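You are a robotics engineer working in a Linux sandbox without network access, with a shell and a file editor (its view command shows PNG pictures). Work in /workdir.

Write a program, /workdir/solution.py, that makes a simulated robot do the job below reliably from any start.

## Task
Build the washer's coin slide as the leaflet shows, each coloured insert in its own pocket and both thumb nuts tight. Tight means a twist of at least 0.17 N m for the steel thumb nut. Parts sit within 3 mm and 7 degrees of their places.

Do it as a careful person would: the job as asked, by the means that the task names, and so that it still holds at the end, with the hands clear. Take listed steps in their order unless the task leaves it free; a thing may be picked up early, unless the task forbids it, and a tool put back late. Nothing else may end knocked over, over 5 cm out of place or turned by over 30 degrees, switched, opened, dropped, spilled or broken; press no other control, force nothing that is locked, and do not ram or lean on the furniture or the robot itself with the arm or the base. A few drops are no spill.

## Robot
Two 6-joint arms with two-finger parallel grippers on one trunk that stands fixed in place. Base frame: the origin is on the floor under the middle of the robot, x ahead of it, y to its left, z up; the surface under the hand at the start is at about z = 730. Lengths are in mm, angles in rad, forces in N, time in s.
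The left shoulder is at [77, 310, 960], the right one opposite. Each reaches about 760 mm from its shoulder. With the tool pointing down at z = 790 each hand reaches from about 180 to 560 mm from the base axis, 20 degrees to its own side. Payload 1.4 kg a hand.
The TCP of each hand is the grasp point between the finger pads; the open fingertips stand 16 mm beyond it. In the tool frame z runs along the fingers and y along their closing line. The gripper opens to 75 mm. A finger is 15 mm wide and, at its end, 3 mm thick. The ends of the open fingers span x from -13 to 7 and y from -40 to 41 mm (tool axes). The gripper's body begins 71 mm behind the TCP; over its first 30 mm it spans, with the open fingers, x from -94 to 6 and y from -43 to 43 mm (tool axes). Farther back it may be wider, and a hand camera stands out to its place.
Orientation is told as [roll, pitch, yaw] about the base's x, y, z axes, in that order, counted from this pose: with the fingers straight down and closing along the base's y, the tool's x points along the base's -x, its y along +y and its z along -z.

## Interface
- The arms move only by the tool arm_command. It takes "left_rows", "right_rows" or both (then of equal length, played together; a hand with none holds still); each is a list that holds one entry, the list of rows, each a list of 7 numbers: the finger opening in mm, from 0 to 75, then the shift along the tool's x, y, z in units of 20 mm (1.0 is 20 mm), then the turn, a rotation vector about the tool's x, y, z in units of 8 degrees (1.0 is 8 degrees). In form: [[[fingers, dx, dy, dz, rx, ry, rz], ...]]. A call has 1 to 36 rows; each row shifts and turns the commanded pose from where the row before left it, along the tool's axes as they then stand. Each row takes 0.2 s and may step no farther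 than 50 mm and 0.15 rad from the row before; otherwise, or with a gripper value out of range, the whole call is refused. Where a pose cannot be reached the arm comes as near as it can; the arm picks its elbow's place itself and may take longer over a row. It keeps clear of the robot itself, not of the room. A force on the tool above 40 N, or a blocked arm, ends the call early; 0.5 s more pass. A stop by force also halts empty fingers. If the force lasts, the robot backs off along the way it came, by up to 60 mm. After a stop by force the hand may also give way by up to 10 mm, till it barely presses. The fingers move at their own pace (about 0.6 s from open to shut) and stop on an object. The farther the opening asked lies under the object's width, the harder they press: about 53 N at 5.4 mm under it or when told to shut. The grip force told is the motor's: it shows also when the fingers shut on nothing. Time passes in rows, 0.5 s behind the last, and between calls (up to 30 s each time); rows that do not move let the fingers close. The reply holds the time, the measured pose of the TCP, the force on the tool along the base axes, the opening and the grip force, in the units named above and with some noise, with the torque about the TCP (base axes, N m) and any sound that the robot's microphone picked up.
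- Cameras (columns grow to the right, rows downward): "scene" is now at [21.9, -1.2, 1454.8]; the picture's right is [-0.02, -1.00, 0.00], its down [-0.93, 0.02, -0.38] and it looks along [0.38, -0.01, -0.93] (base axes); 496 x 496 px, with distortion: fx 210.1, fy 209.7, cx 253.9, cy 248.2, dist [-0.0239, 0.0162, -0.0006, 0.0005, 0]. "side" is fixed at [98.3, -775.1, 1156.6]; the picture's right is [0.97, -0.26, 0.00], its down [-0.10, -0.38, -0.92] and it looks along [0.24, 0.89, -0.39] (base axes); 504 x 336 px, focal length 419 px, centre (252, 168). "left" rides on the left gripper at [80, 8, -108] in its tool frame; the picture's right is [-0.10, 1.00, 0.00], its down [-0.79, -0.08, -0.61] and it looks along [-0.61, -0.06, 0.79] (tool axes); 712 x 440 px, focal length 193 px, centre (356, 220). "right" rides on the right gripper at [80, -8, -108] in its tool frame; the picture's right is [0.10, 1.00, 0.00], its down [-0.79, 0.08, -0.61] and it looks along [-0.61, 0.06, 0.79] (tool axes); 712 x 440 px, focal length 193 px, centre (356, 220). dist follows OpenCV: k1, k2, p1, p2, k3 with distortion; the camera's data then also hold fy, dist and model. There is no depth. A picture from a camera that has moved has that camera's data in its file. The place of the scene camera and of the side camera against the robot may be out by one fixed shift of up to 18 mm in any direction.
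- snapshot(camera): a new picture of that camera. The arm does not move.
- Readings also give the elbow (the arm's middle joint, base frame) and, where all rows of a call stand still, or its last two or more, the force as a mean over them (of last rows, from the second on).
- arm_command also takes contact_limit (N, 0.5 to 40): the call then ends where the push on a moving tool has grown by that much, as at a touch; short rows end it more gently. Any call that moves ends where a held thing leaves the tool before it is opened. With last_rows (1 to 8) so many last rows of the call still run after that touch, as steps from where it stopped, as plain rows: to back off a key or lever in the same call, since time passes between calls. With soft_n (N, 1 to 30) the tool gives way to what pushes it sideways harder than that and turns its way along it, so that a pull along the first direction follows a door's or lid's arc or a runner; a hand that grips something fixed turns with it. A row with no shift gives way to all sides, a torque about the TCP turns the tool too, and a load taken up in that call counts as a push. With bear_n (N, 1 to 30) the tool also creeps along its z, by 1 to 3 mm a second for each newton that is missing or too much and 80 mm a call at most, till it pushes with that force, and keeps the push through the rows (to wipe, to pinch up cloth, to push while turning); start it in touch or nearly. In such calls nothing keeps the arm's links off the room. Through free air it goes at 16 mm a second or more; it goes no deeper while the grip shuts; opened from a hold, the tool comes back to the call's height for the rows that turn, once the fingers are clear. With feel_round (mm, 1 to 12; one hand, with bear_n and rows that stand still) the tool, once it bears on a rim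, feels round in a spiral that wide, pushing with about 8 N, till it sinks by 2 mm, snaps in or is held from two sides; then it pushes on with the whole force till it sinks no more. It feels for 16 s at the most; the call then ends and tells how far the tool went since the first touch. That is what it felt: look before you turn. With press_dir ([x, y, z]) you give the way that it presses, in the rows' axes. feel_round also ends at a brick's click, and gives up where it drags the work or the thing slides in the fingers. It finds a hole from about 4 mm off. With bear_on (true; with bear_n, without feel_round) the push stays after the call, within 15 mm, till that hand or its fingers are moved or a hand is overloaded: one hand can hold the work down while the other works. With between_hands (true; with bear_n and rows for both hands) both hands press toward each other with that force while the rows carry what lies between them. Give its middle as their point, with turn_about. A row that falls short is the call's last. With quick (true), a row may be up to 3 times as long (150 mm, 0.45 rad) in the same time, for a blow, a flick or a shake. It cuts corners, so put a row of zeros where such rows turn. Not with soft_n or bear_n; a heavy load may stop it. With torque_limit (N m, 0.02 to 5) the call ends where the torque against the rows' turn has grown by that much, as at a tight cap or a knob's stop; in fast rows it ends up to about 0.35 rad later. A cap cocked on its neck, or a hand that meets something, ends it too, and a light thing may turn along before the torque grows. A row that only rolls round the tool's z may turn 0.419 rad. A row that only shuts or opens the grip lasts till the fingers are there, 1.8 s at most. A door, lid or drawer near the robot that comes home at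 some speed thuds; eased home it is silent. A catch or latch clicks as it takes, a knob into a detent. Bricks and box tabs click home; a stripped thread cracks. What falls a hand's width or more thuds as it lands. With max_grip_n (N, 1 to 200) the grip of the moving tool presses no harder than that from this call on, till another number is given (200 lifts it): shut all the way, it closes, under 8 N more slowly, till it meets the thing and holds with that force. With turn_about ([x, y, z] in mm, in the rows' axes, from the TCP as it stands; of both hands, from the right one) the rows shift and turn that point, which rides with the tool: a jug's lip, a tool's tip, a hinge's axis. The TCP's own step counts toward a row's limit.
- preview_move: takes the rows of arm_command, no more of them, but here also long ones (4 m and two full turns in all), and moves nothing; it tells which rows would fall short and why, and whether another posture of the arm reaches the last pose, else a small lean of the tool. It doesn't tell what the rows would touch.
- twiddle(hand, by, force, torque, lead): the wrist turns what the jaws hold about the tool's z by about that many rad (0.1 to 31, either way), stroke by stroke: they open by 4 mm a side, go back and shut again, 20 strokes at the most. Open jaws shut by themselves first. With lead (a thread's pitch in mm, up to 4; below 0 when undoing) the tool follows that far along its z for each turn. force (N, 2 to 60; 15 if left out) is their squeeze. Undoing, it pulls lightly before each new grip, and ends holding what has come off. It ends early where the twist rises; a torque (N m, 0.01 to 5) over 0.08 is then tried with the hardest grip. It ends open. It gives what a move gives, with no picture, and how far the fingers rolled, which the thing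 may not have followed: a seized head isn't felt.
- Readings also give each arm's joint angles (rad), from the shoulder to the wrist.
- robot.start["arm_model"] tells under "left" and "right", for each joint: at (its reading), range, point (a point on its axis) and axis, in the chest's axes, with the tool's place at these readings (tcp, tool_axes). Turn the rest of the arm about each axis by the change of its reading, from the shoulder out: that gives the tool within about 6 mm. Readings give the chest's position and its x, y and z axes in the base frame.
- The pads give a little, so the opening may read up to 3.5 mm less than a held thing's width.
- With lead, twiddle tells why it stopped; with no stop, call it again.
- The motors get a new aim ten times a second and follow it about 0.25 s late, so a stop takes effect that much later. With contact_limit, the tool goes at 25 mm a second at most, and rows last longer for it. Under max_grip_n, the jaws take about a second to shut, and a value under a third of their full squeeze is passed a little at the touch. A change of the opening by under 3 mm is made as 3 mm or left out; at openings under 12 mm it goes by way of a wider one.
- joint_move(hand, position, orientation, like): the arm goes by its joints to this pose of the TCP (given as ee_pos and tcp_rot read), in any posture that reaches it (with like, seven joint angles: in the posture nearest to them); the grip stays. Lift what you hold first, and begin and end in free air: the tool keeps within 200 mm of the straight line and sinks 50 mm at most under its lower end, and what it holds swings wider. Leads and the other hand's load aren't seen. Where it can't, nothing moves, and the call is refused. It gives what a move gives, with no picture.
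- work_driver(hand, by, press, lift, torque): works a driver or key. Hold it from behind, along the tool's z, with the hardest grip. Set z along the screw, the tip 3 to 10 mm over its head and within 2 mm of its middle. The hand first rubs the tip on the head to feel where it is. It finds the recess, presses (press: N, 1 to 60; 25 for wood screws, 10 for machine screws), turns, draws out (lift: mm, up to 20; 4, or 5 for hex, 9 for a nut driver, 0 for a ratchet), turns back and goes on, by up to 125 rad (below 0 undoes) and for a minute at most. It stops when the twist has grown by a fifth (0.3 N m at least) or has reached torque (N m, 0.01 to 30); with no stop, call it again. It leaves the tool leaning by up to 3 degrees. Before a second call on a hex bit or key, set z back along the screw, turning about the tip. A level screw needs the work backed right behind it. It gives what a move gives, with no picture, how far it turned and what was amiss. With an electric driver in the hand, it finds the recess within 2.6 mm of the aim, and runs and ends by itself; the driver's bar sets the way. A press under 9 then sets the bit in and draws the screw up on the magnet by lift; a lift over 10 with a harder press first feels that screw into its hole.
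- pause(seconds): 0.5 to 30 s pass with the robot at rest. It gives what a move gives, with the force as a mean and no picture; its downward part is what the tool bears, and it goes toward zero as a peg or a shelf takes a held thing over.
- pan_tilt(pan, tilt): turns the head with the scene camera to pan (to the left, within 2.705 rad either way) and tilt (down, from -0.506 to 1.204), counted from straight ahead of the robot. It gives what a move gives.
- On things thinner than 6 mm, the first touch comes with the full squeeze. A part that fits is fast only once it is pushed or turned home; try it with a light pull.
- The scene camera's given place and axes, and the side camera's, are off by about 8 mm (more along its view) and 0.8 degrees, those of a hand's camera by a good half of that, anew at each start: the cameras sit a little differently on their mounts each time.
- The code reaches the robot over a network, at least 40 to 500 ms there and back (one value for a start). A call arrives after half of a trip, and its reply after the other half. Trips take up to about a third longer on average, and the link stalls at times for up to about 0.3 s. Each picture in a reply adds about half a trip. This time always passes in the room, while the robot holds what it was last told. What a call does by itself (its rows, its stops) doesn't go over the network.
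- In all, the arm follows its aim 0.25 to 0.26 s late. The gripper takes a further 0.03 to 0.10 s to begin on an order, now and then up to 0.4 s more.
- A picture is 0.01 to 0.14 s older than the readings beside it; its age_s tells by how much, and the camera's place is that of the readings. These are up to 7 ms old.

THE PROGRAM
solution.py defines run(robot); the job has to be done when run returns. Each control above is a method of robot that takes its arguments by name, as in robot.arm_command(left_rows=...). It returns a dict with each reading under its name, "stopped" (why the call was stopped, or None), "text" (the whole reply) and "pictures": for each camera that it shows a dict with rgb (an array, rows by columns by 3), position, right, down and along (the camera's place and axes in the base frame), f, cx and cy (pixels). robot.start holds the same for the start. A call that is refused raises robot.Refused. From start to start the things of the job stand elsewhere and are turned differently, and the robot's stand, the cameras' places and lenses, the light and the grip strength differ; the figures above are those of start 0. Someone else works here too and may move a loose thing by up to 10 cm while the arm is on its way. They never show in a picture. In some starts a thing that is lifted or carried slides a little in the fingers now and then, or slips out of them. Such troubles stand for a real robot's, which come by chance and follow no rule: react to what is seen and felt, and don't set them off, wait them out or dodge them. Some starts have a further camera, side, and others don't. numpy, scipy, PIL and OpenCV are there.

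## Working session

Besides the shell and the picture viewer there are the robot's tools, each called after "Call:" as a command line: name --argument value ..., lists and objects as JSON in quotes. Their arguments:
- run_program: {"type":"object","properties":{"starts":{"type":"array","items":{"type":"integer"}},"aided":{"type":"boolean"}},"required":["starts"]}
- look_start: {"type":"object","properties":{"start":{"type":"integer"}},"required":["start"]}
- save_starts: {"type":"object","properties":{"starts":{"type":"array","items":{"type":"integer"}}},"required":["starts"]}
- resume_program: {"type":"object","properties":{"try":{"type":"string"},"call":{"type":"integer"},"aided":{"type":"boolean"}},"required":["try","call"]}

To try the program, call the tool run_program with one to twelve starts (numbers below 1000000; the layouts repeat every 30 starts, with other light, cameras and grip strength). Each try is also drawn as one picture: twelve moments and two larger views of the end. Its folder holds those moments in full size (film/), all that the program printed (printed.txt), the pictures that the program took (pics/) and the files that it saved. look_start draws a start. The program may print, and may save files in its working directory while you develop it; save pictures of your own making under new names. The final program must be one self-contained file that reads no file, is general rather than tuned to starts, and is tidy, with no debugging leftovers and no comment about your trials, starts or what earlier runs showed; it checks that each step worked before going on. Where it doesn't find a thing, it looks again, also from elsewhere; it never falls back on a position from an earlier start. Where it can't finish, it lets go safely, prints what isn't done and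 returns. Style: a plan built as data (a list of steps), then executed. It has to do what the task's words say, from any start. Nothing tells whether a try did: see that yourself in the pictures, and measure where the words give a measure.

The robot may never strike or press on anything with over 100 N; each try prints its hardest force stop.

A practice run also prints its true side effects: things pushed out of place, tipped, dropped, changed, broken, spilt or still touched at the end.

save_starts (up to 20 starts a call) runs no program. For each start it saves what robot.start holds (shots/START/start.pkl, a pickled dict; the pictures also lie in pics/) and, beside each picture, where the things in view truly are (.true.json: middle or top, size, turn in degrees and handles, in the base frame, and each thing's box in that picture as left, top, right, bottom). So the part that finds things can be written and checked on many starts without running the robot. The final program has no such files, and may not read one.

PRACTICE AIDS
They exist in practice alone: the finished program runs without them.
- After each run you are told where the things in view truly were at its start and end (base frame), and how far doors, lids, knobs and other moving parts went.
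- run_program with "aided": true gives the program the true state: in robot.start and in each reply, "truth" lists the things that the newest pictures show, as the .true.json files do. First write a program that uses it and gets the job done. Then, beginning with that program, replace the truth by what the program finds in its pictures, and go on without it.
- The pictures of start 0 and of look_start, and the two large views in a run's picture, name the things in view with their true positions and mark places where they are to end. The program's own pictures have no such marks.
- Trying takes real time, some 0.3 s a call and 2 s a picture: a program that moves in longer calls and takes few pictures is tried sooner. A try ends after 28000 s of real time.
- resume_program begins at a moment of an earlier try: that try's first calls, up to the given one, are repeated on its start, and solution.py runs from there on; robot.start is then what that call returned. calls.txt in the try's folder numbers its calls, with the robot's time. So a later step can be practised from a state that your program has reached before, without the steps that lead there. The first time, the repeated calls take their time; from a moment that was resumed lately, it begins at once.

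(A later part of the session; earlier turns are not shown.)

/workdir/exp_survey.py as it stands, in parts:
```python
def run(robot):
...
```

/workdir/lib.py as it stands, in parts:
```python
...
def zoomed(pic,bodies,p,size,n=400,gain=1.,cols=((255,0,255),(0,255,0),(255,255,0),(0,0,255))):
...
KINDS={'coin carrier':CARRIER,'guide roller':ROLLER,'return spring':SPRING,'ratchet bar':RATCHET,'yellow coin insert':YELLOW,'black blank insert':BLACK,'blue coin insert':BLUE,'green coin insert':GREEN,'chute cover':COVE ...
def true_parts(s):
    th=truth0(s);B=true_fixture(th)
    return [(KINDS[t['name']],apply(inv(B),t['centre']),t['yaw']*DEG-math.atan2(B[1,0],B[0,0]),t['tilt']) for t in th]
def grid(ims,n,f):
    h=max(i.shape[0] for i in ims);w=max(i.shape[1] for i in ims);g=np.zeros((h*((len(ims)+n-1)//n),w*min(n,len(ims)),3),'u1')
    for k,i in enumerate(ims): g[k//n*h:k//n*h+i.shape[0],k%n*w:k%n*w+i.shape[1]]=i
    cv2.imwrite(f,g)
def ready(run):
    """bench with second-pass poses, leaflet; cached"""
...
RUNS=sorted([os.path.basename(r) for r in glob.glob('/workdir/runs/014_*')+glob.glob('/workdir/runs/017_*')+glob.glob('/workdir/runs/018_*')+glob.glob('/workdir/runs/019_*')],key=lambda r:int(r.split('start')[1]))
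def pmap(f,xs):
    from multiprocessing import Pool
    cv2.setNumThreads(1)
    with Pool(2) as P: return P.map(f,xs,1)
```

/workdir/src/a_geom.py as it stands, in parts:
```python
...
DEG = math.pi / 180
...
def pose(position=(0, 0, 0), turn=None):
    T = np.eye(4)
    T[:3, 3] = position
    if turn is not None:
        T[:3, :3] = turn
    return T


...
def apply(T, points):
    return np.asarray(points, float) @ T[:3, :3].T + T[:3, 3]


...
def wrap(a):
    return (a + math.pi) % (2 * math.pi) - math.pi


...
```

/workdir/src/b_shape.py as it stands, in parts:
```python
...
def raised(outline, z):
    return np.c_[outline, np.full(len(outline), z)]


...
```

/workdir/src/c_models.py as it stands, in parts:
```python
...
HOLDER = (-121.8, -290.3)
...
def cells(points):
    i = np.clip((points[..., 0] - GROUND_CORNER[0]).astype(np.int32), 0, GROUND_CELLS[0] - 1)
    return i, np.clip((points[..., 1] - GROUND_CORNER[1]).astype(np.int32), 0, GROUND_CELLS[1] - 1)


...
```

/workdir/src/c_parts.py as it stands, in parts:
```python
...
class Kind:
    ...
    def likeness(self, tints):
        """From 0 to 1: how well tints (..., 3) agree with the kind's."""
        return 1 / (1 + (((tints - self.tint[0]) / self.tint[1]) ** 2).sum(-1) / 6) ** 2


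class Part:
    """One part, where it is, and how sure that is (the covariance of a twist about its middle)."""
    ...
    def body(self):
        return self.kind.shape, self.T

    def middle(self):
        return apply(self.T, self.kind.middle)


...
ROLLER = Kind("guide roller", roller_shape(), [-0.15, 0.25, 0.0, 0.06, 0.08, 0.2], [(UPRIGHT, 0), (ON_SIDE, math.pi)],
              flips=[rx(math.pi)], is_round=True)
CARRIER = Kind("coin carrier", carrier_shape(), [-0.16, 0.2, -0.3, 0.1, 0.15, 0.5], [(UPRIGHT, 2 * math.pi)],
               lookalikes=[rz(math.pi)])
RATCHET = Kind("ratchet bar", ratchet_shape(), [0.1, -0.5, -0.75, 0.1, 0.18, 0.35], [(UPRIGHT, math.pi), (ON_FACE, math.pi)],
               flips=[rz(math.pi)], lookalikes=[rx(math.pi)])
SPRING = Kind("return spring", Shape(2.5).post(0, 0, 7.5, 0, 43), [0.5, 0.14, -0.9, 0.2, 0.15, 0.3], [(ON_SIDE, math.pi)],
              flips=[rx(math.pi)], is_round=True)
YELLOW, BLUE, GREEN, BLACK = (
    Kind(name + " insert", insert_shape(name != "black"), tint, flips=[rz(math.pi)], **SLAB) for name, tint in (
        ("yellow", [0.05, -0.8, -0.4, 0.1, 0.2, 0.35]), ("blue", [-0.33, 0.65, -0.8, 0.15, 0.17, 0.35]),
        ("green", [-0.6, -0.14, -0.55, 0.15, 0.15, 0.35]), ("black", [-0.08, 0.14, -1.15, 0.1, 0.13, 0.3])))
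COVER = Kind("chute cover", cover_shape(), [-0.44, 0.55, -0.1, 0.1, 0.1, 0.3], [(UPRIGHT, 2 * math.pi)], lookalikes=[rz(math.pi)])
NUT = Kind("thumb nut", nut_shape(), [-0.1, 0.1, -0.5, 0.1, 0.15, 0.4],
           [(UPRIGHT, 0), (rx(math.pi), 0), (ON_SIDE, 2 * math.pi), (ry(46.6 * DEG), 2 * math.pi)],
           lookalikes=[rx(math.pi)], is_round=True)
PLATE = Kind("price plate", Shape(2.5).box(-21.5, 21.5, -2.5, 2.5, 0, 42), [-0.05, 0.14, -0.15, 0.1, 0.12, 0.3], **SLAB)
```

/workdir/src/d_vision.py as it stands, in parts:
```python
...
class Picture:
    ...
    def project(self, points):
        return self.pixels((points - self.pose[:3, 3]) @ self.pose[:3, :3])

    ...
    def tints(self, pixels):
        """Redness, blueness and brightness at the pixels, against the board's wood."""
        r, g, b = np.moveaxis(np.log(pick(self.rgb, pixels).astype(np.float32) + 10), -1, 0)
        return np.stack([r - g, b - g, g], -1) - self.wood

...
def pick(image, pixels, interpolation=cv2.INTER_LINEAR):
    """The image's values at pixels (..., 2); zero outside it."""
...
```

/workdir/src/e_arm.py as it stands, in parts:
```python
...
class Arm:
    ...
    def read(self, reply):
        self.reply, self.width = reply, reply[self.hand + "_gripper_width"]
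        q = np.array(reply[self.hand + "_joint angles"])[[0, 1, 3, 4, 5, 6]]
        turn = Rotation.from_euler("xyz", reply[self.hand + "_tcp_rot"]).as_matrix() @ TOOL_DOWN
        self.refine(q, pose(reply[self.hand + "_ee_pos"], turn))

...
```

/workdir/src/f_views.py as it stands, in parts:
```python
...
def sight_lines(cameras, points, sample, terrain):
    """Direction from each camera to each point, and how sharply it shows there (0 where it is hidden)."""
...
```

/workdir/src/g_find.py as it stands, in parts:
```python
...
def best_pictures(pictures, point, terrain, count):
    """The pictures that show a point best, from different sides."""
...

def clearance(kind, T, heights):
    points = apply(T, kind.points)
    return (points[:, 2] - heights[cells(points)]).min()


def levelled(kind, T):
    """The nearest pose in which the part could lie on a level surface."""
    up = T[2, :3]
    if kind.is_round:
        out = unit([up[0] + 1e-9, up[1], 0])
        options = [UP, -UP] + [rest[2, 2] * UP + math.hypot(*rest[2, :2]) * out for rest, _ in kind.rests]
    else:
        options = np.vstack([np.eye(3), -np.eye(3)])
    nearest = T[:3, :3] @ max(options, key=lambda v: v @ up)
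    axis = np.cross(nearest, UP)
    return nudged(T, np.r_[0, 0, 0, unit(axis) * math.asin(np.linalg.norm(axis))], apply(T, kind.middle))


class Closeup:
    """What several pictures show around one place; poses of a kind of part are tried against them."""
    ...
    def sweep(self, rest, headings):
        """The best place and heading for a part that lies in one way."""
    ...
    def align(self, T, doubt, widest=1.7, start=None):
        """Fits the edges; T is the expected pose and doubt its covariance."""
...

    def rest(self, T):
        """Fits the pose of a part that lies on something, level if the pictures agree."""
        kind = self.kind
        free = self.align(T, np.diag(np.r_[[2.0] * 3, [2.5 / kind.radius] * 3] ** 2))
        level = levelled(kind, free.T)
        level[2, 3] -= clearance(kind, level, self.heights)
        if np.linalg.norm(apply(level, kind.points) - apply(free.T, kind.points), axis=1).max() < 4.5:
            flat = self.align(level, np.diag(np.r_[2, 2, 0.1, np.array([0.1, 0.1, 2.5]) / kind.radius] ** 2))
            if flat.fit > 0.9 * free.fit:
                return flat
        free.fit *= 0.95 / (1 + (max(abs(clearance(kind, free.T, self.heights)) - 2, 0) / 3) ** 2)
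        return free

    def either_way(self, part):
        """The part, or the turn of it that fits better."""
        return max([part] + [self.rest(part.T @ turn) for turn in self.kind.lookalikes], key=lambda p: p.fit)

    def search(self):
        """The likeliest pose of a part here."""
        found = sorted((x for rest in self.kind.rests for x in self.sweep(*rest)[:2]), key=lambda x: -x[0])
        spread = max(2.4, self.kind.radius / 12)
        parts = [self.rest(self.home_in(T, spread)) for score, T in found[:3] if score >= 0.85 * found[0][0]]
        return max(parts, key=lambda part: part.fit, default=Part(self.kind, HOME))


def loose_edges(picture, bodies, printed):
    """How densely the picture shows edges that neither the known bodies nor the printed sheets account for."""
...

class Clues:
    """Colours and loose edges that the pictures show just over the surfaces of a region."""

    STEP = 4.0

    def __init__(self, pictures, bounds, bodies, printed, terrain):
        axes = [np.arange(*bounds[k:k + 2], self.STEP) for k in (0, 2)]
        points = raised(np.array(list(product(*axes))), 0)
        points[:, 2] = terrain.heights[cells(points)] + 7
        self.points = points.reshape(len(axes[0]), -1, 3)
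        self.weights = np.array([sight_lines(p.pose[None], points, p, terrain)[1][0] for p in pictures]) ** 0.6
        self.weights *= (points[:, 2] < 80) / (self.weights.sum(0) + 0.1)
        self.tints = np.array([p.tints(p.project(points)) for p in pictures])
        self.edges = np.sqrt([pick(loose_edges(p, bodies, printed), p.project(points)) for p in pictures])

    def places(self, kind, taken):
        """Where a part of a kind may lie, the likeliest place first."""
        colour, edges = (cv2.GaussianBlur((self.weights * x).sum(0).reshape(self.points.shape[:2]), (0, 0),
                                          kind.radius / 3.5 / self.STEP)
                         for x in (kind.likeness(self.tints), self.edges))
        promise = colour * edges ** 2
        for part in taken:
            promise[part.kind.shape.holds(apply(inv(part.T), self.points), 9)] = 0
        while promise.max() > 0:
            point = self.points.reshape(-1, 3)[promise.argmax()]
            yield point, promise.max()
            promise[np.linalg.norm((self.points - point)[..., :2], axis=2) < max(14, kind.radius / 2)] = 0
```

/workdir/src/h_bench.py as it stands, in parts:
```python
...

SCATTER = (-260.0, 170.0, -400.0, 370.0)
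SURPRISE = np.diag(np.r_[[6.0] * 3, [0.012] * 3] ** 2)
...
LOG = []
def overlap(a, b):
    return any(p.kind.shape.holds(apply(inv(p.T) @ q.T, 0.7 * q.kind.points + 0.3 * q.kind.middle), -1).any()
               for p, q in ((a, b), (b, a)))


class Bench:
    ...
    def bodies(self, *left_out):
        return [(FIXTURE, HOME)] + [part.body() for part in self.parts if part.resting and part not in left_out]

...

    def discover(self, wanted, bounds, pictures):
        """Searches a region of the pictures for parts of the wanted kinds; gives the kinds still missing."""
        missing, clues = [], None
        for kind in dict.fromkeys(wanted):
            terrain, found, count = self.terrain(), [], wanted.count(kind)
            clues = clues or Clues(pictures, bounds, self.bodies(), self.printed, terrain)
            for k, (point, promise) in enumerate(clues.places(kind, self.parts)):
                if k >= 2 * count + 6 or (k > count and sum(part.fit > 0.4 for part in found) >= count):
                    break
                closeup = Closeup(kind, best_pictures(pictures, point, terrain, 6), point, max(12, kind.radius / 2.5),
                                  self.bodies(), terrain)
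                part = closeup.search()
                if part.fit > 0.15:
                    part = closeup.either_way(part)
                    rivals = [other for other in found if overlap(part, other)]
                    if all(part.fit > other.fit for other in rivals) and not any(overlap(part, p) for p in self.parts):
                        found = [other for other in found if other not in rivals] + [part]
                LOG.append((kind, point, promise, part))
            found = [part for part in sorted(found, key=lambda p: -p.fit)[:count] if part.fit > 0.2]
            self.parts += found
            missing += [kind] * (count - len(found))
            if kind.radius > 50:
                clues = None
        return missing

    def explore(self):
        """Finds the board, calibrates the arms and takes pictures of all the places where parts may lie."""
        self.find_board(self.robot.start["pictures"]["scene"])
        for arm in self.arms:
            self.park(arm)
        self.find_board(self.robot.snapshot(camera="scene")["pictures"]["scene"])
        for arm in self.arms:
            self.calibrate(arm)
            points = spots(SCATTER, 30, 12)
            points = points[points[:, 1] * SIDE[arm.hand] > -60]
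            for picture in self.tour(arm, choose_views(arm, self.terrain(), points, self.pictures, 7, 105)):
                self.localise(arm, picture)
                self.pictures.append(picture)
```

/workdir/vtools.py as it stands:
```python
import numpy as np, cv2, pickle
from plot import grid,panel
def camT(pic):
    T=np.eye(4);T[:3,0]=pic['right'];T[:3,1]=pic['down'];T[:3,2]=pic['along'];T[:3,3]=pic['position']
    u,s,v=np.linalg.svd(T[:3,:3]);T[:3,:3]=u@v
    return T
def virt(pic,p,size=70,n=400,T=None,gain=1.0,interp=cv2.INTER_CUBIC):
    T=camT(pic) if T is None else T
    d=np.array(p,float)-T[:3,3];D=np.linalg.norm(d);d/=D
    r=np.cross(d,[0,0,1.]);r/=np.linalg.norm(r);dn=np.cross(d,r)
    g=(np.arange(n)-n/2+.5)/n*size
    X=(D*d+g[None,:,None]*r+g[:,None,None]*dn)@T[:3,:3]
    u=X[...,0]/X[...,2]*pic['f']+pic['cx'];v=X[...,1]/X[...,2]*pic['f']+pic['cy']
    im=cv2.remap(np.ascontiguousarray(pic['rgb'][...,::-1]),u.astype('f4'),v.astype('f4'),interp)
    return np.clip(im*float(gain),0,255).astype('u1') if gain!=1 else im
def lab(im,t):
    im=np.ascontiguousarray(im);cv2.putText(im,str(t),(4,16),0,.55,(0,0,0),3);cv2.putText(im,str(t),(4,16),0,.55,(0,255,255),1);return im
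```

View /workdir/v/a.png

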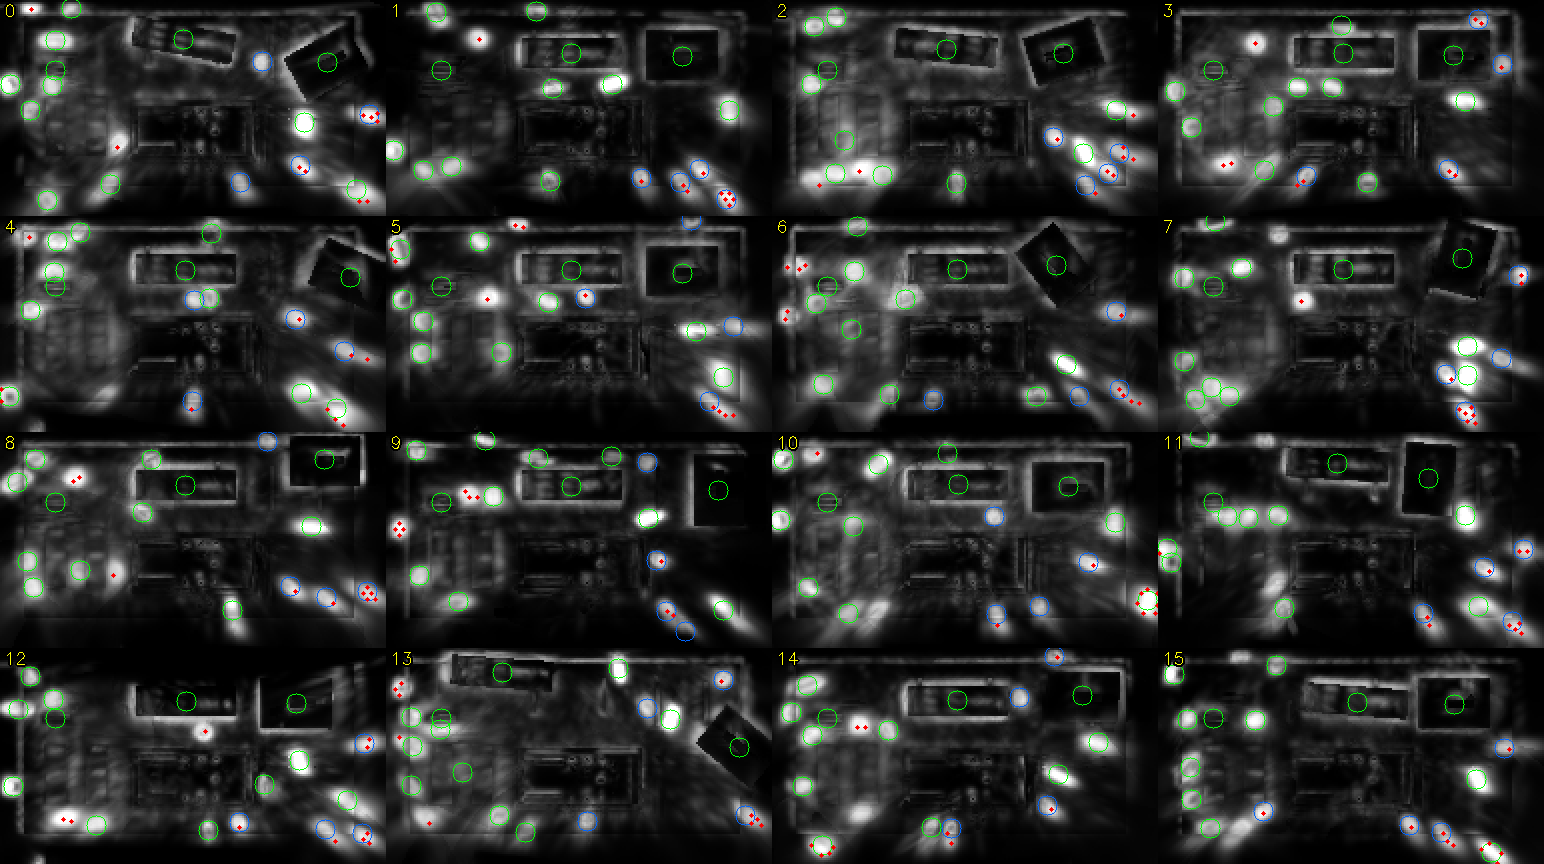

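```bash
cd /workdir && python - <<'E'
s=open('src/g_find.py').read()
a=s.index("class Clues:")
s=s[:a]+'''class Clues:
    """Colours and loose edges that the pictures show just over the surfaces of a region."""

    STEP = 4.0

    def __init__(self, pictures, bounds, bodies, printed, terrain):
        axes = [np.arange(*bounds[k:k + 2], self.STEP) for k in (0, 2)]
        self.pictures, self.size = pictures, (len(axes[0]), len(axes[1]))
        self.points = raised(np.array(list(product(*axes))), 0)
        self.points[:, 2] = terrain.heights[cells(self.points)] + 7
        self.tints = np.array([p.tints(p.project(self.points)) for p in pictures])
        self.edges = np.sqrt([pick(loose_edges(p, bodies, printed), p.project(self.points)) for p in pictures])

    def places(self, kind, terrain):
        """Where a part of a kind may lie, the likeliest place first."""
        weights = np.array([sight_lines(p.pose[None], self.points, p, terrain)[1][0] for p in self.pictures]) ** 0.6
        vacant = self.points[:, 2] > terrain.heights[cells(self.points)]
        weights *= vacant * (self.points[:, 2] < 80) / (weights.sum(0) + 0.1)
        colour, edges = (cv2.GaussianBlur((weights * x).sum(0).reshape(self.size), (0, 0), kind.radius / 3.5 / self.STEP)
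                         for x in (kind.likeness(self.tints), self.edges))
        promise = colour ** (1 + (kind.radius > 50)) * edges ** 2
        peaks = np.flatnonzero((promise >= cv2.dilate(promise, np.ones((5, 5), np.uint8))) & (promise > 0))
        return self.points[peaks[np.argsort(-promise.ravel()[peaks])]]
'''
open('src/g_find.py','w').write(s)
s=open('src/h_bench.py').read()
a=s.index("    def discover(");b=s.index("    def explore(")
s=s[:a]+'''    def discover(self, wanted, bounds, pictures, hints=()):
        """Searches a region of the pictures for parts of the wanted kinds; gives the kinds still missing."""
        missing, clues = [], None
        for kind in dict.fromkeys(wanted):
            terrain, found, count = self.terrain(), [], wanted.count(kind)
            clues = clues or Clues(pictures, bounds, self.bodies(), self.printed, terrain)
            places = [point for other, point in hints if other is kind] + list(clues.places(kind, terrain))
            for k, point in enumerate(places[:count + 14]):
                if sum(part.fit > 0.42 - 0.015 * (k - count) for part in found) >= count:
                    break
                closeup = Closeup(kind, best_pictures(pictures, point, terrain, 6), point, max(12, kind.radius / 2.5),
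                                  self.bodies(), terrain)
                part = closeup.search()
                if part.fit > 0.15:
                    part = closeup.either_way(part)
                    rivals = [other for other in found if overlap(part, other)]
                    if all(part.fit > other.fit for other in rivals) and not any(overlap(part, p) for p in self.parts):
                        found = [other for other in found if other not in rivals] + [part]
                LOG.append((kind, point, k, part))
            found = [part for part in sorted(found, key=lambda p: -p.fit)[:count] if part.fit > 0.2]
            self.parts += found
            missing += [kind] * (count - len(found))
            if kind.radius > 50:
                clues = None
        return missing

'''+s[b:]
s=s.replace("SCATTER = (-260.0, 170.0, -400.0, 370.0)","SCATTER = (-260.0, 170.0, -410.0, 380.0)")
open('src/h_bench.py','w').write(s)
E
cat > t27.py <<'E'
from lib import *
WANT=[COVER,CARRIER,PLATE,BLUE,GREEN,SPRING,SPRING,YELLOW,YELLOW,RATCHET,NUT,NUT,BLACK,BLACK]+[ROLLER]*4
def go(run,show=False):
    b=ready(run);s=int(run.split('start')[1]);del LOG[:];t1=time.time()
    miss=b.discover(WANT,SCATTER,b.pictures,[(PLATE,np.r_[HOLDER,21])]);tp=true_parts(s);bad=[];ims=[];terr=b.terrain()
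    for p in b.parts:
        tilt=round(math.acos(np.clip(p.T[2,2],-1,1))/DEG)
        if p.kind is NUT:
            flag=tilt>3 or p.fit<.33
            if flag: bad.append(f'nut {p.middle().round()} t{tilt} f{p.fit:.2f}')
        else:
            e,c,yaw,tl=min(((np.linalg.norm(c-p.middle()),c,yaw,tl) for k,c,yaw,tl in tp if k is p.kind),key=lambda x:x[0])
            if p.kind is SPRING: tilt=abs(90-tilt)
            if p.kind is ROLLER: tilt=min(tilt,180-tilt)
            dy=abs(wrap(math.atan2(p.T[1,0],p.T[0,0])-yaw))/DEG if p.kind in(COVER,CARRIER) else 0
            flag=e>6 or abs(tilt-tl)>8 or p.fit<.3 or dy>5
            if flag: bad.append(f'{p.kind.name[:7]} e{e:.0f} t{tilt}/{tl} f{p.fit:.2f}')
        if flag:
            ims+=[lab(zoomed(q,[p.body()],p.middle(),p.kind.radius*2.2+14,130),f'{s} {p.kind.name[:8]}') for q in (best_pictures(b.pictures,p.middle(),b.terrain(p),3)*3)[:2]]
    wrong=[(l[3].fit,l[0].name) for l in LOG if not any(p.kind is l[0] and np.linalg.norm(p.middle()-l[3].middle())<p.kind.radius for p in b.parts)]
    print(s,'%.0fs'%(time.time()-t1),len(LOG),'MISS',[k.name for k in miss],'| '.join(bad),'| false %.2f %s'%max(wrong),flush=True)
    pickle.dump(dict(parts=[(p.kind.name,p.T,p.fit,p.tint) for p in b.parts]),open(f'runs/{run}/found.pkl','wb'))
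    return ims
if __name__=='__main__':
    grid(sum(pmap(go,sys.argv[1:] or RUNS),[])[:96],12,'v/a.png')
E
export OMP_NUM_THREADS=1 OPENBLAS_NUM_THREADS=1; time python t27.py
```

```text
0 49s 59 MISS ['thumb nut'] price p e0 t180/0 f0.50| ratchet e1 t180/0 f0.33 | false 0.24 blue insert
1 53s 71 MISS ['thumb nut'] price p e0 t180/0 f0.34| ratchet e1 t105/21 f0.24 | false 0.18 thumb nut
3 25s 33 MISS [] price p e0 t180/0 f0.40| ratchet e1 t180/0 f0.29| black i e1 t90/0 f0.45| black i e2 t180/0 f0.44 | false 0.09 price plate
2 30s 38 MISS [] ratchet e2 t0/0 f0.23| black i e1 t90/0 f0.59 | false 0.21 thumb nut
5 43s 61 MISS ['thumb nut'] black i e2 t179/0 f0.33 | false 0.18 guide roller
4 45s 59 MISS ['thumb nut'] price p e0 t180/0 f0.40| return  e9 t9/20 f0.21 | false 0.18 thumb nut
7 34s 45 MISS [] price p e0 t180/0 f0.52| guide r e2 t90/90 f0.30| guide r e2 t90/90 f0.25 | false 0.21 thumb nut
6 36s 45 MISS [] price p e1 t90/0 f0.41| ratchet e1 t180/0 f0.32| nut [ -61. -365.    1.] t47 f0.41 | false 0.20 thumb nut
9 37s 60 MISS ['thumb nut'] price p e0 t180/0 f0.43| ratchet e1 t180/0 f0.34| black i e2 t179/0 f0.33| guide r e2 t87/90 f0.27 | false 0.17 thumb nut
8 39s 55 MISS ['yellow insert'] price p e0 t180/0 f0.47| black i e1 t90/0 f0.43| guide r e5 t90/90 f0.27 | false 0.18 thumb nut
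10 50s 60 MISS [] return  e4 t0/143 f0.29| ratchet e1 t0/0 f0.27| black i e2 t179/0 f0.30 | false 0.20 thumb nut
11 59s 83 MISS ['guide roller'] green i e1 t0/0 f0.28| return  e2 t0/113 f0.48| nut [ 12. 253.   9.] t60 f0.24| black i e1 t90/90 f0.26 | false 0.19 guide roller
12 46s 58 MISS ['guide roller'] price p e0 t180/0 f0.52| yellow  e1 t90/90 f0.25| ratchet e1 t165/19 f0.32 | false 0.19 thumb nut
13 61s 67 MISS ['black insert'] ratchet e1 t0/0 f0.28| nut [-182. -366.    1.] t46 f0.36| guide r e2 t90/90 f0.28 | false 0.18 thumb nut
14 39s 43 MISS [] yellow  e2 t90/90 f0.28| ratchet e1 t180/0 f0.34| black i e3 t91/0 f0.53| black i e2 t90/0 f0.49 | false 0.18 thumb nut
15 44s 45 MISS [] price p e1 t180/0 f0.44| return  e3 t0/51 f0.55| ratchet e1 t180/0 f0.31| nut [-242. -236.   -1.] t15 f0.32 | false 0.19 thumb nut
real	6m1.697s
user	11m20.138s
sys	0m2.764s
```

View /workdir/v/a.png

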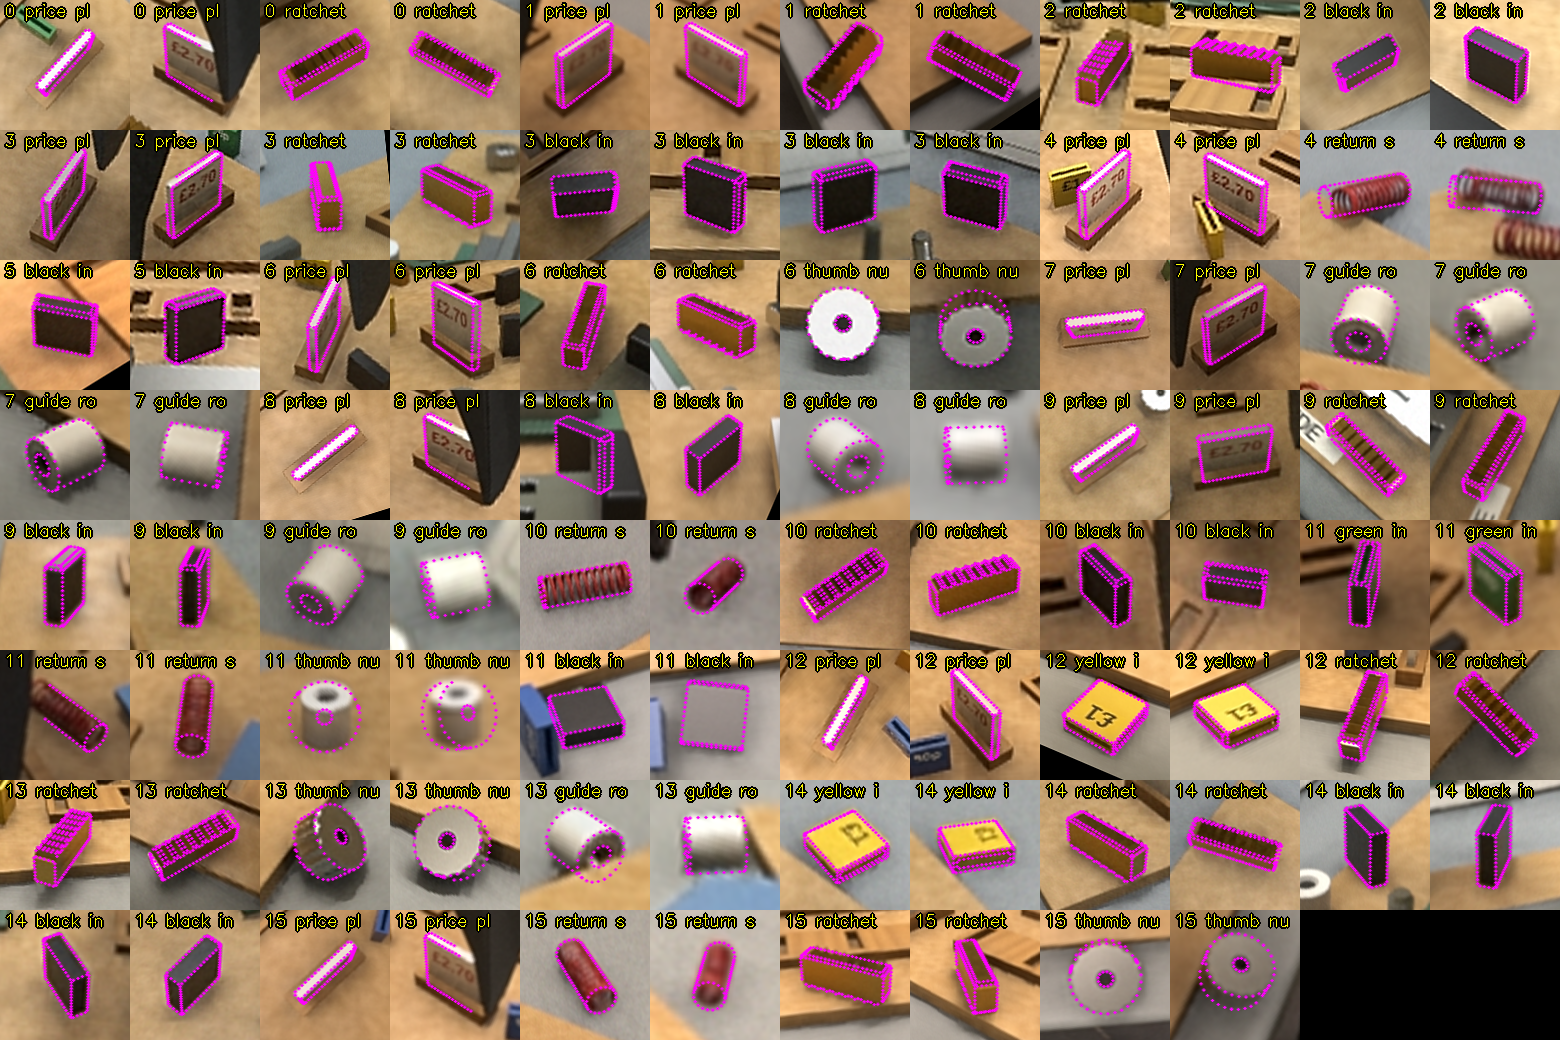

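```bash
cd /workdir && cat >> lib.py <<'E'
BYNAME={k.name:k for k in list(KINDS.values())+[NUT]}
def with_found(run):
    b=ready(run);b.parts=[Part(BYNAME[n],T,None,f) for n,T,f,_ in pickle.load(open(f'/workdir/runs/{run}/found.pkl','rb'))['parts']];return b
def runof(s): return [r for r in RUNS if r.endswith('start%d'%s)][-1]
E
cat > t32.py <<'E'
from lib import *
def go(s):
    b=with_found(runof(s));terr=b.terrain();c=Clues(b.pictures,SCATTER,b.bodies(),b.printed,terr)
    class K: radius=14;likeness=staticmethod(lambda t:np.ones(t.shape[:-1]))
    ims=[]
    for p in c.places(K,terr)[:2]:
        ims+=[lab(zoomed(q,[],p,70,190),f'{s} {p[0]:.0f},{p[1]:.0f}') for q in (best_pictures(b.pictures,p,terr,3)*3)[:2]]
    return ims
if __name__=='__main__': grid(sum(pmap(go,[0,1,4,5,9,8,12,13]),[]),8,'v/a.png')
for s in range(30): print(s,[(round(c[2]),t) for k,c,y,t in true_parts(s) if k is RATCHET][0],end='; ')
E
export OMP_NUM_THREADS=1 OPENBLAS_NUM_THREADS=1; time python t32.py
```

```text
0 (10, 0); 1 (9, 21); 2 (10, 0); 3 (10, 0); 4 (10, 0); 5 (-4, 90); 6 (10, 0); 7 (-4, 90); 8 (7, 18); 9 (10, 0); 10 (10, 0); 11 (-4, 90); 12 (8, 19); 13 (10, 0); 14 (10, 0); 15 (10, 0); 16 (10, 0); 17 (-4, 90); 18 (0, 180); 19 (10, 0); 20 (10, 0); 21 (0, 180); 22 (10, 0); 23 (-4, 90); 24 (10, 0); 25 (-4, 90); 26 (10, 0); 27 (9, 23); 28 (-4, 90); 29 (0, 0); 
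real	0m10.062s
user	0m17.140s
sys	0m1.085s
```

View /workdir/v/a.png

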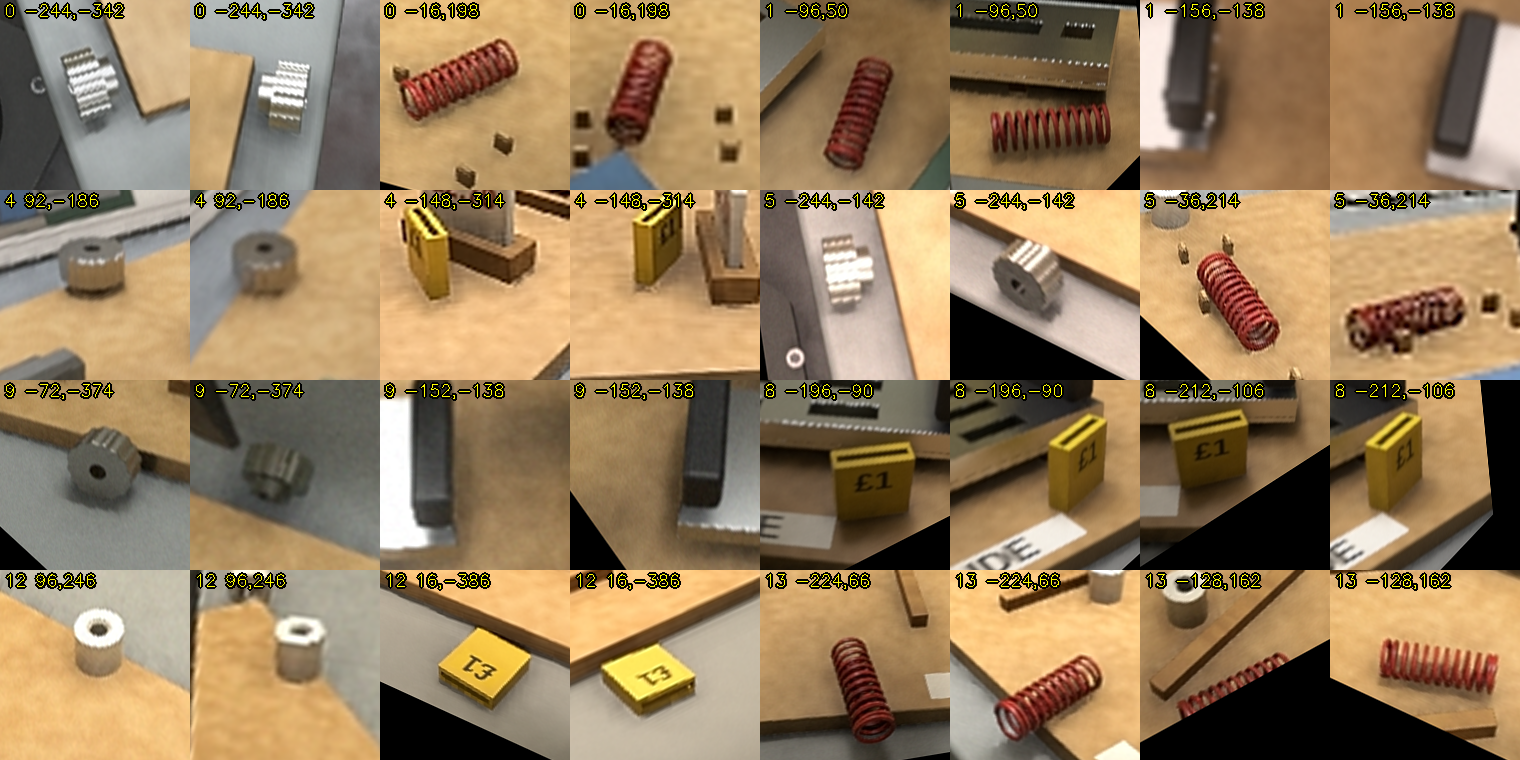

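```bash
cd /workdir && cat > t33.py <<'E'
from lib import *
def go(a):
    s,kind,p=a;b=with_found(runof(s));terr=b.terrain();c=Clues(b.pictures,SCATTER,b.bodies(),b.printed,terr)
    if p is None: p=[x for k,x,_,_ in true_parts(s) if k is BYNAME[kind] and min(np.linalg.norm(x-q.middle()) for q in b.parts)>8][0][:2]
    kind=BYNAME[kind];pl=c.places(kind,terr);k=np.linalg.norm(pl[:,:2]-p,axis=1).argmin();pt=pl[k]
    if np.linalg.norm(pt[:2]-p)>15: pt=np.r_[p,terr.heights[cells(np.r_[p,0])]+7];k=-1
    pics=best_pictures(b.pictures,pt,terr,6);cl=Closeup(kind,pics,pt,12,b.bodies(),terr);part=cl.search()
    print(s,kind.name,'rank',k,pt,len(pics),'->',part.middle().round(),'tilt %.0f fit %.2f edge %.2f'%(math.acos(part.T[2,2])/DEG,part.fit,part.edge_fit),part.tint,[overlap(part,q) for q in b.parts].count(True),[round(cl.sweep(*r)[0][0],2) for r in kind.rests])
    return [lab(zoomed(q,[part.body()],pt,50,190),f'{s}') for q in (pics*4)[:4]]
N='thumb nut'
if __name__=='__main__': grid(sum(pmap(go,[(0,N,(-244,-342)),(4,N,(92,-186)),(5,N,(-244,-142)),(9,N,(-72,-374)),(8,'yellow insert',None),(12,'guide roller',None),(13,'black insert',None),(11,'guide roller',None)]),[]),8,'v/a.png')
E
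export OMP_NUM_THREADS=1 OPENBLAS_NUM_THREADS=1; time python t33.py
```

```text
4 thumb nut rank 1 [  92. -182.    7.] 6 -> [ 102. -193.    8.] tilt 0 fit 0.36 edge 0.39 [-0.08  0.18 -0.35] 0 [np.float64(0.44), np.float64(0.26), np.float64(0.26), np.float64(0.29)]
5 thumb nut rank 0 [-244. -142.   -3.] 6 -> [-247. -137.    3.] tilt 166 fit 0.16 edge 0.22 [-0.12  0.27 -0.23] 0 [np.float64(0.42), np.float64(0.42), np.float64(0.4), np.float64(0.42)]
8 yellow insert rank 0 [-204.  -94.    7.] 6 -> [-206.  -97.   13.] tilt 0 fit 0.17 edge 0.58 [ 0.06 -0.8  -0.61] 0 [np.float64(0.81), np.float64(0.27)]
0 thumb nut rank 0 [-244. -342.   -3.] 6 -> [-244. -336.    2.] tilt 90 fit 0.17 edge 0.23 [-0.17  0.27 -0.28] 0 [np.float64(0.41), np.float64(0.41), np.float64(0.43), np.float64(0.42)]
9 thumb nut rank 0 [ -68. -374.   -3.] 6 -> [ -70. -373.    1.] tilt 47 fit 0.16 edge 0.21 [-0.18  0.28 -0.4 ] 0 [np.float64(0.35), np.float64(0.3), np.float64(0.33), np.float64(0.34)]
12 guide roller rank -1 [100.81 249.67   7.  ] 6 -> [104. 250.   9.] tilt 0 fit 0.48 edge 0.54 [-0.17  0.29  0.13] 0 [np.float64(0.56), np.float64(0.29)]
13 black insert rank 9 [ -16. -254.    7.] 6 -> [ -14. -249.   13.] tilt 0 fit 0.26 edge 0.41 [ 0.04  0.   -1.45] 0 [np.float64(0.43), np.float64(0.16)]multiprocessing.pool.RemoteTraceback: 
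"""
Traceback (most recent call last):
  File "/workdir/t33.py", line 4, in go
    if p is None: p=[x for k,x,_,_ in true_parts(s) if k is BYNAME[kind] and min(np.linalg.norm(x-q.middle()) for q in b.parts)>8][0][:2]
                    ~~~~~~~~~~~~~~~~~~~~~~~~~~~~~~~~~~~~~~~~~~~~~~~~~~~~~~~~~~~~~~~~~~~~~~~~~~~~~~~~~~~~~~~~~~~~~~~~~~~~~~~~~~~~~~^^^
IndexError: list index out of range
"""

The above exception was the direct cause of the following exception:

Traceback (most recent call last):
  File "/workdir/t33.py", line 11, in <module>
    if __name__=='__main__': grid(sum(pmap(go,[(0,N,(-244,-342)),(4,N,(92,-186)),(5,N,(-244,-142)),(9,N,(-72,-374)),(8,'yellow insert',None),(12,'guide roller',None),(13,'black insert',None),(11,'guide roller',None)]),[]),8,'v/a.png')
                                      ~~~~^^^^^^^^^^^^^^^^^^^^^^^^^^^^^^^^^^^^^^^^^^^^^^^^^^^^^^^^^^^^^^^^^^^^^^^^^^^^^^^^^^^^^^^^^^^^^^^^^^^^^^^^^^^^^^^^^^^^^^^^^^^^^^^^^^^^^^^^^^^^^^^^^^^^^^^^^^^^^^^^^^^^^^^^^^^^^^^
  File "/workdir/lib.py", line 74, in pmap
    with Pool(2) as P: return P.map(f,xs,1)
                              ~~~~~^^^^^^^^
IndexError: list index out of range

real	0m14.247s
user	0m25.660s
sys	0m1.071s
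```

View /workdir/v/a.png

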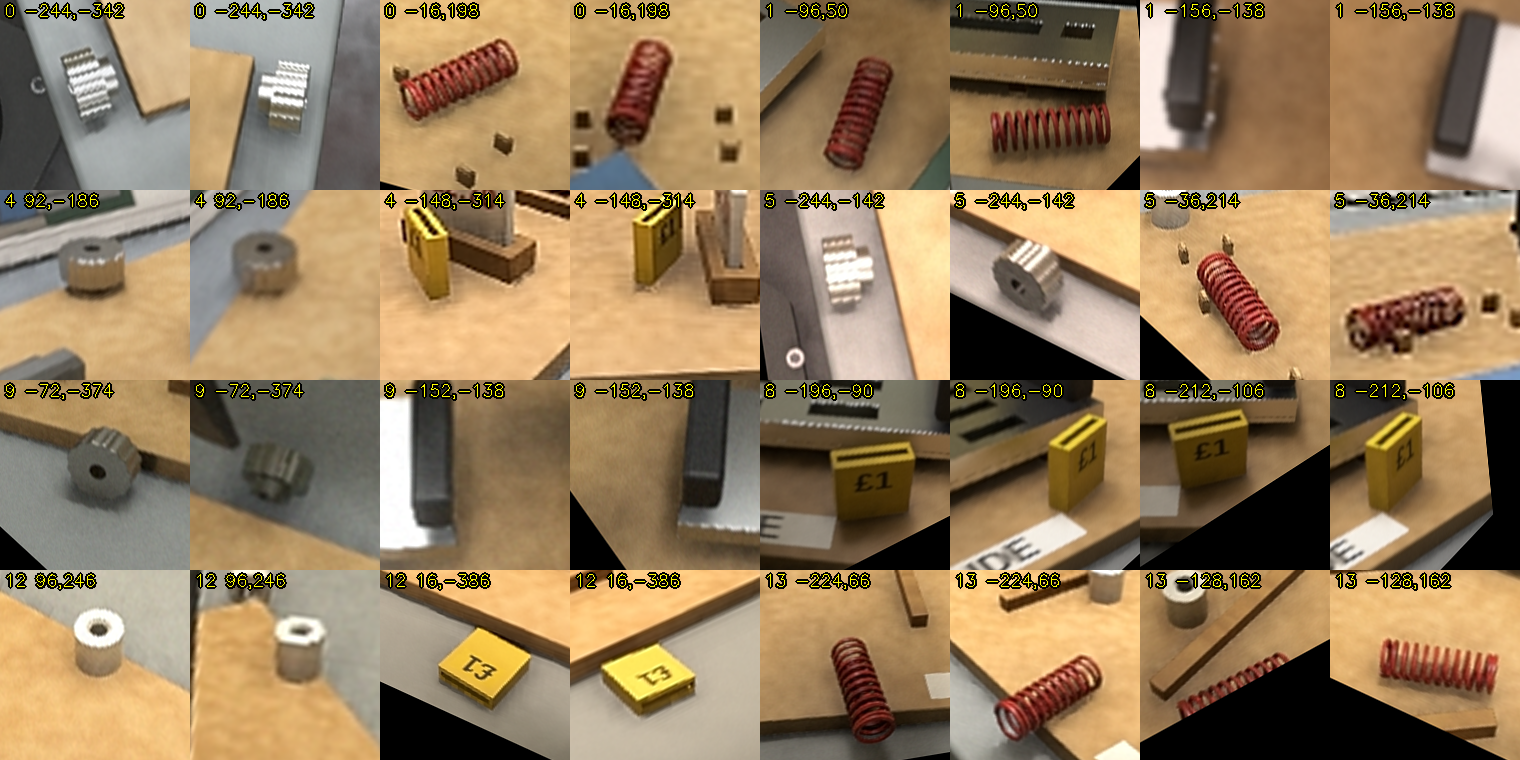

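```bash
cd /workdir && python - <<'E'
s=open('src/g_find.py').read()
a=s.index("def clearance(");b=s.index("def levelled")
s=s[:a]+'''def clearances(kind, T, heights):
    points = apply(T, kind.points)
    return points[:, 2] - heights[cells(points)]


'''+s[b:]
a=s.index("    def rest(self, T):");b=s.index("    def search(self):")
s=s[:a]+'''    def rest(self, T):
        """Fits the pose of a part that lies on something, level if the pictures agree."""
        kind = self.kind
        free = self.align(T, np.diag(np.r_[[2.0] * 3, [2.5 / kind.radius] * 3] ** 2))
        level = levelled(kind, free.T)
        gaps = clearances(kind, level, self.heights)
        level[2, 3] -= gaps[gaps > -4.5].min(initial=20)
        if np.linalg.norm(apply(level, kind.points) - apply(free.T, kind.points), axis=1).max() < 4.5:
            flat = self.align(level, np.diag(np.r_[2, 2, 0.1, np.array([0.1, 0.1, 2.5]) / kind.radius] ** 2))
            if flat.fit > 0.9 * free.fit:
                return flat
        gaps = clearances(kind, free.T, self.heights)
        free.fit *= 0.95 * np.mean(gaps > -2.5) ** 2 / (1 + (max(gaps.min() - 2, 0) / 3) ** 2)
        return free

    def either_way(self, part):
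        """The part, or the turn of it that fits better; on the board, parts seldom stand on their heads."""
        def merit(option):
            return option.fit * (1.6 if option.T[2, 2] > 0.85 and option.middle()[2] > 4 else 1)

        return max([part] + [self.rest(part.T @ turn) for turn in self.kind.lookalikes], key=merit)

'''+s[b:]
open('src/g_find.py','w').write(s)
s=open('src/h_bench.py').read()
a=s.index("    def discover(");b=s.index("    def explore(")
s=s[:a]+'''    def admit(self, found, missing, least):
        """Takes the best of the found parts for those that are missing."""
        for part in sorted(found, key=lambda p: -p.fit):
            if part.kind in missing and part.fit > least and not any(overlap(part, p) for p in self.parts):
                missing.remove(part.kind)
                self.parts.append(part)

    def discover(self, wanted, bounds, pictures, hints=()):
        """Searches a region of the pictures for parts of the wanted kinds; gives the kinds still missing."""
        missing, found, clues = list(wanted), [], None
        for kind in dict.fromkeys(wanted):
            terrain = self.terrain()
            clues = clues or Clues(pictures, bounds, self.bodies(), self.printed, terrain)
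            places = [point for other, point in hints if other is kind] + list(clues.places(kind, terrain))
            for k, point in enumerate(places[:wanted.count(kind) + 12]):
                closeup = Closeup(kind, best_pictures(pictures, point, terrain, 6), point, max(16, kind.radius / 2.5),
                                  self.bodies(), terrain)
                part = closeup.search()
                if part.fit > 0.14:
                    found.append(closeup.either_way(part))
                LOG.append((kind, point, k, part))
                self.admit([p for p in found if p.kind is kind], missing, max(0.42 - 0.025 * k, 0.3))
                if kind not in missing:
                    break
            if kind.radius > 50:
                clues = None
        self.admit(found, missing, 0.15)
        return missing

'''+s[b:]
open('src/h_bench.py','w').write(s)
s=open('src/c_parts.py').read()
s=s.replace("[-0.1, 0.1, -0.5, 0.1, 0.15, 0.4]","[-0.1, 0.15, -0.45, 0.1, 0.17, 0.4]").replace("[-0.08, 0.14, -1.15, 0.1, 0.13, 0.3]","[-0.06, 0.12, -1.15, 0.11, 0.14, 0.35]")
open('src/c_parts.py','w').write(s)
s=open('t27.py').read()
s=s.replace("RATCHET,NUT,NUT,BLACK,BLACK]+[ROLLER]*4","RATCHET,BLACK,BLACK]+[ROLLER]*4+[NUT,NUT]")
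open('t27.py','w').write(s)
E
export OMP_NUM_THREADS=1 OPENBLAS_NUM_THREADS=1; (time python t27.py) > t27.log 2>&1 &
sleep 1; cd /workdir; python - <<'E'
import json,glob
for f in glob.glob('start0/pics/*.json')+glob.glob('shots/0/pics/*scene*.true.json'):
    d=json.load(open(f));print(f,list(d.keys()))
d=json.load(open(glob.glob('shots/0/pics/*scene*.true.json')[0]))
for t in d['things']: print({k:v for k,v in t.items() if k not in('box',)}) if t['name'] in('price plate','coin carrier','ratchet bar','chute cover','return spring') else 0
E
```

```text
start0/pics/000_left.json ['position', 'right', 'down', 'along', 'f', 'cx', 'cy', 'age_s']
start0/pics/000_scene.json ['position', 'right', 'down', 'along', 'f', 'cx', 'cy', 'fy', 'dist', 'model', 'age_s']
start0/pics/000_side.json ['position', 'right', 'down', 'along', 'f', 'cx', 'cy', 'age_s']
start0/pics/000_right.json ['position', 'right', 'down', 'along', 'f', 'cx', 'cy', 'age_s']
shots/0/pics/000_scene.true.json ['time_s', 'things']
{'name': 'coin carrier', 'centre': [294.0, 31.0, 765.0], 'size': [202.0, 58.0, 34.0], 'yaw': -107.0, 'tilt': 10, 'foot_top_z': [740.0, 790.0]}
{'name': 'return spring', 'centre': [485.0, 254.0, 748.0], 'size': [44.0, 16.0, 16.0], 'yaw': -21.0, 'tilt': 0, 'foot_top_z': [740.0, 756.0]}
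{'name': 'return spring', 'centre': [629.0, 344.0, 738.0], 'size': [44.0, 16.0, 16.0], 'yaw': 82.0, 'tilt': 0, 'foot_top_z': [730.0, 746.0]}
{'name': 'ratchet bar', 'centre': [271.0, -224.0, 750.0], 'size': [51.0, 12.0, 21.0], 'yaw': -96.0, 'tilt': 0, 'foot_top_z': [740.0, 761.0]}
{'name': 'chute cover', 'centre': [371.0, 311.0, 760.0], 'size': [142.0, 100.0, 26.0], 'yaw': -67.0, 'tilt': 7, 'foot_top_z': [736.0, 784.0]}
{'name': 'price plate', 'centre': [329.0, -230.0, 761.0], 'size': [43.0, 5.0, 42.0], 'yaw': -96.0, 'tilt': 0, 'foot_top_z': [740.0, 782.0]}
```

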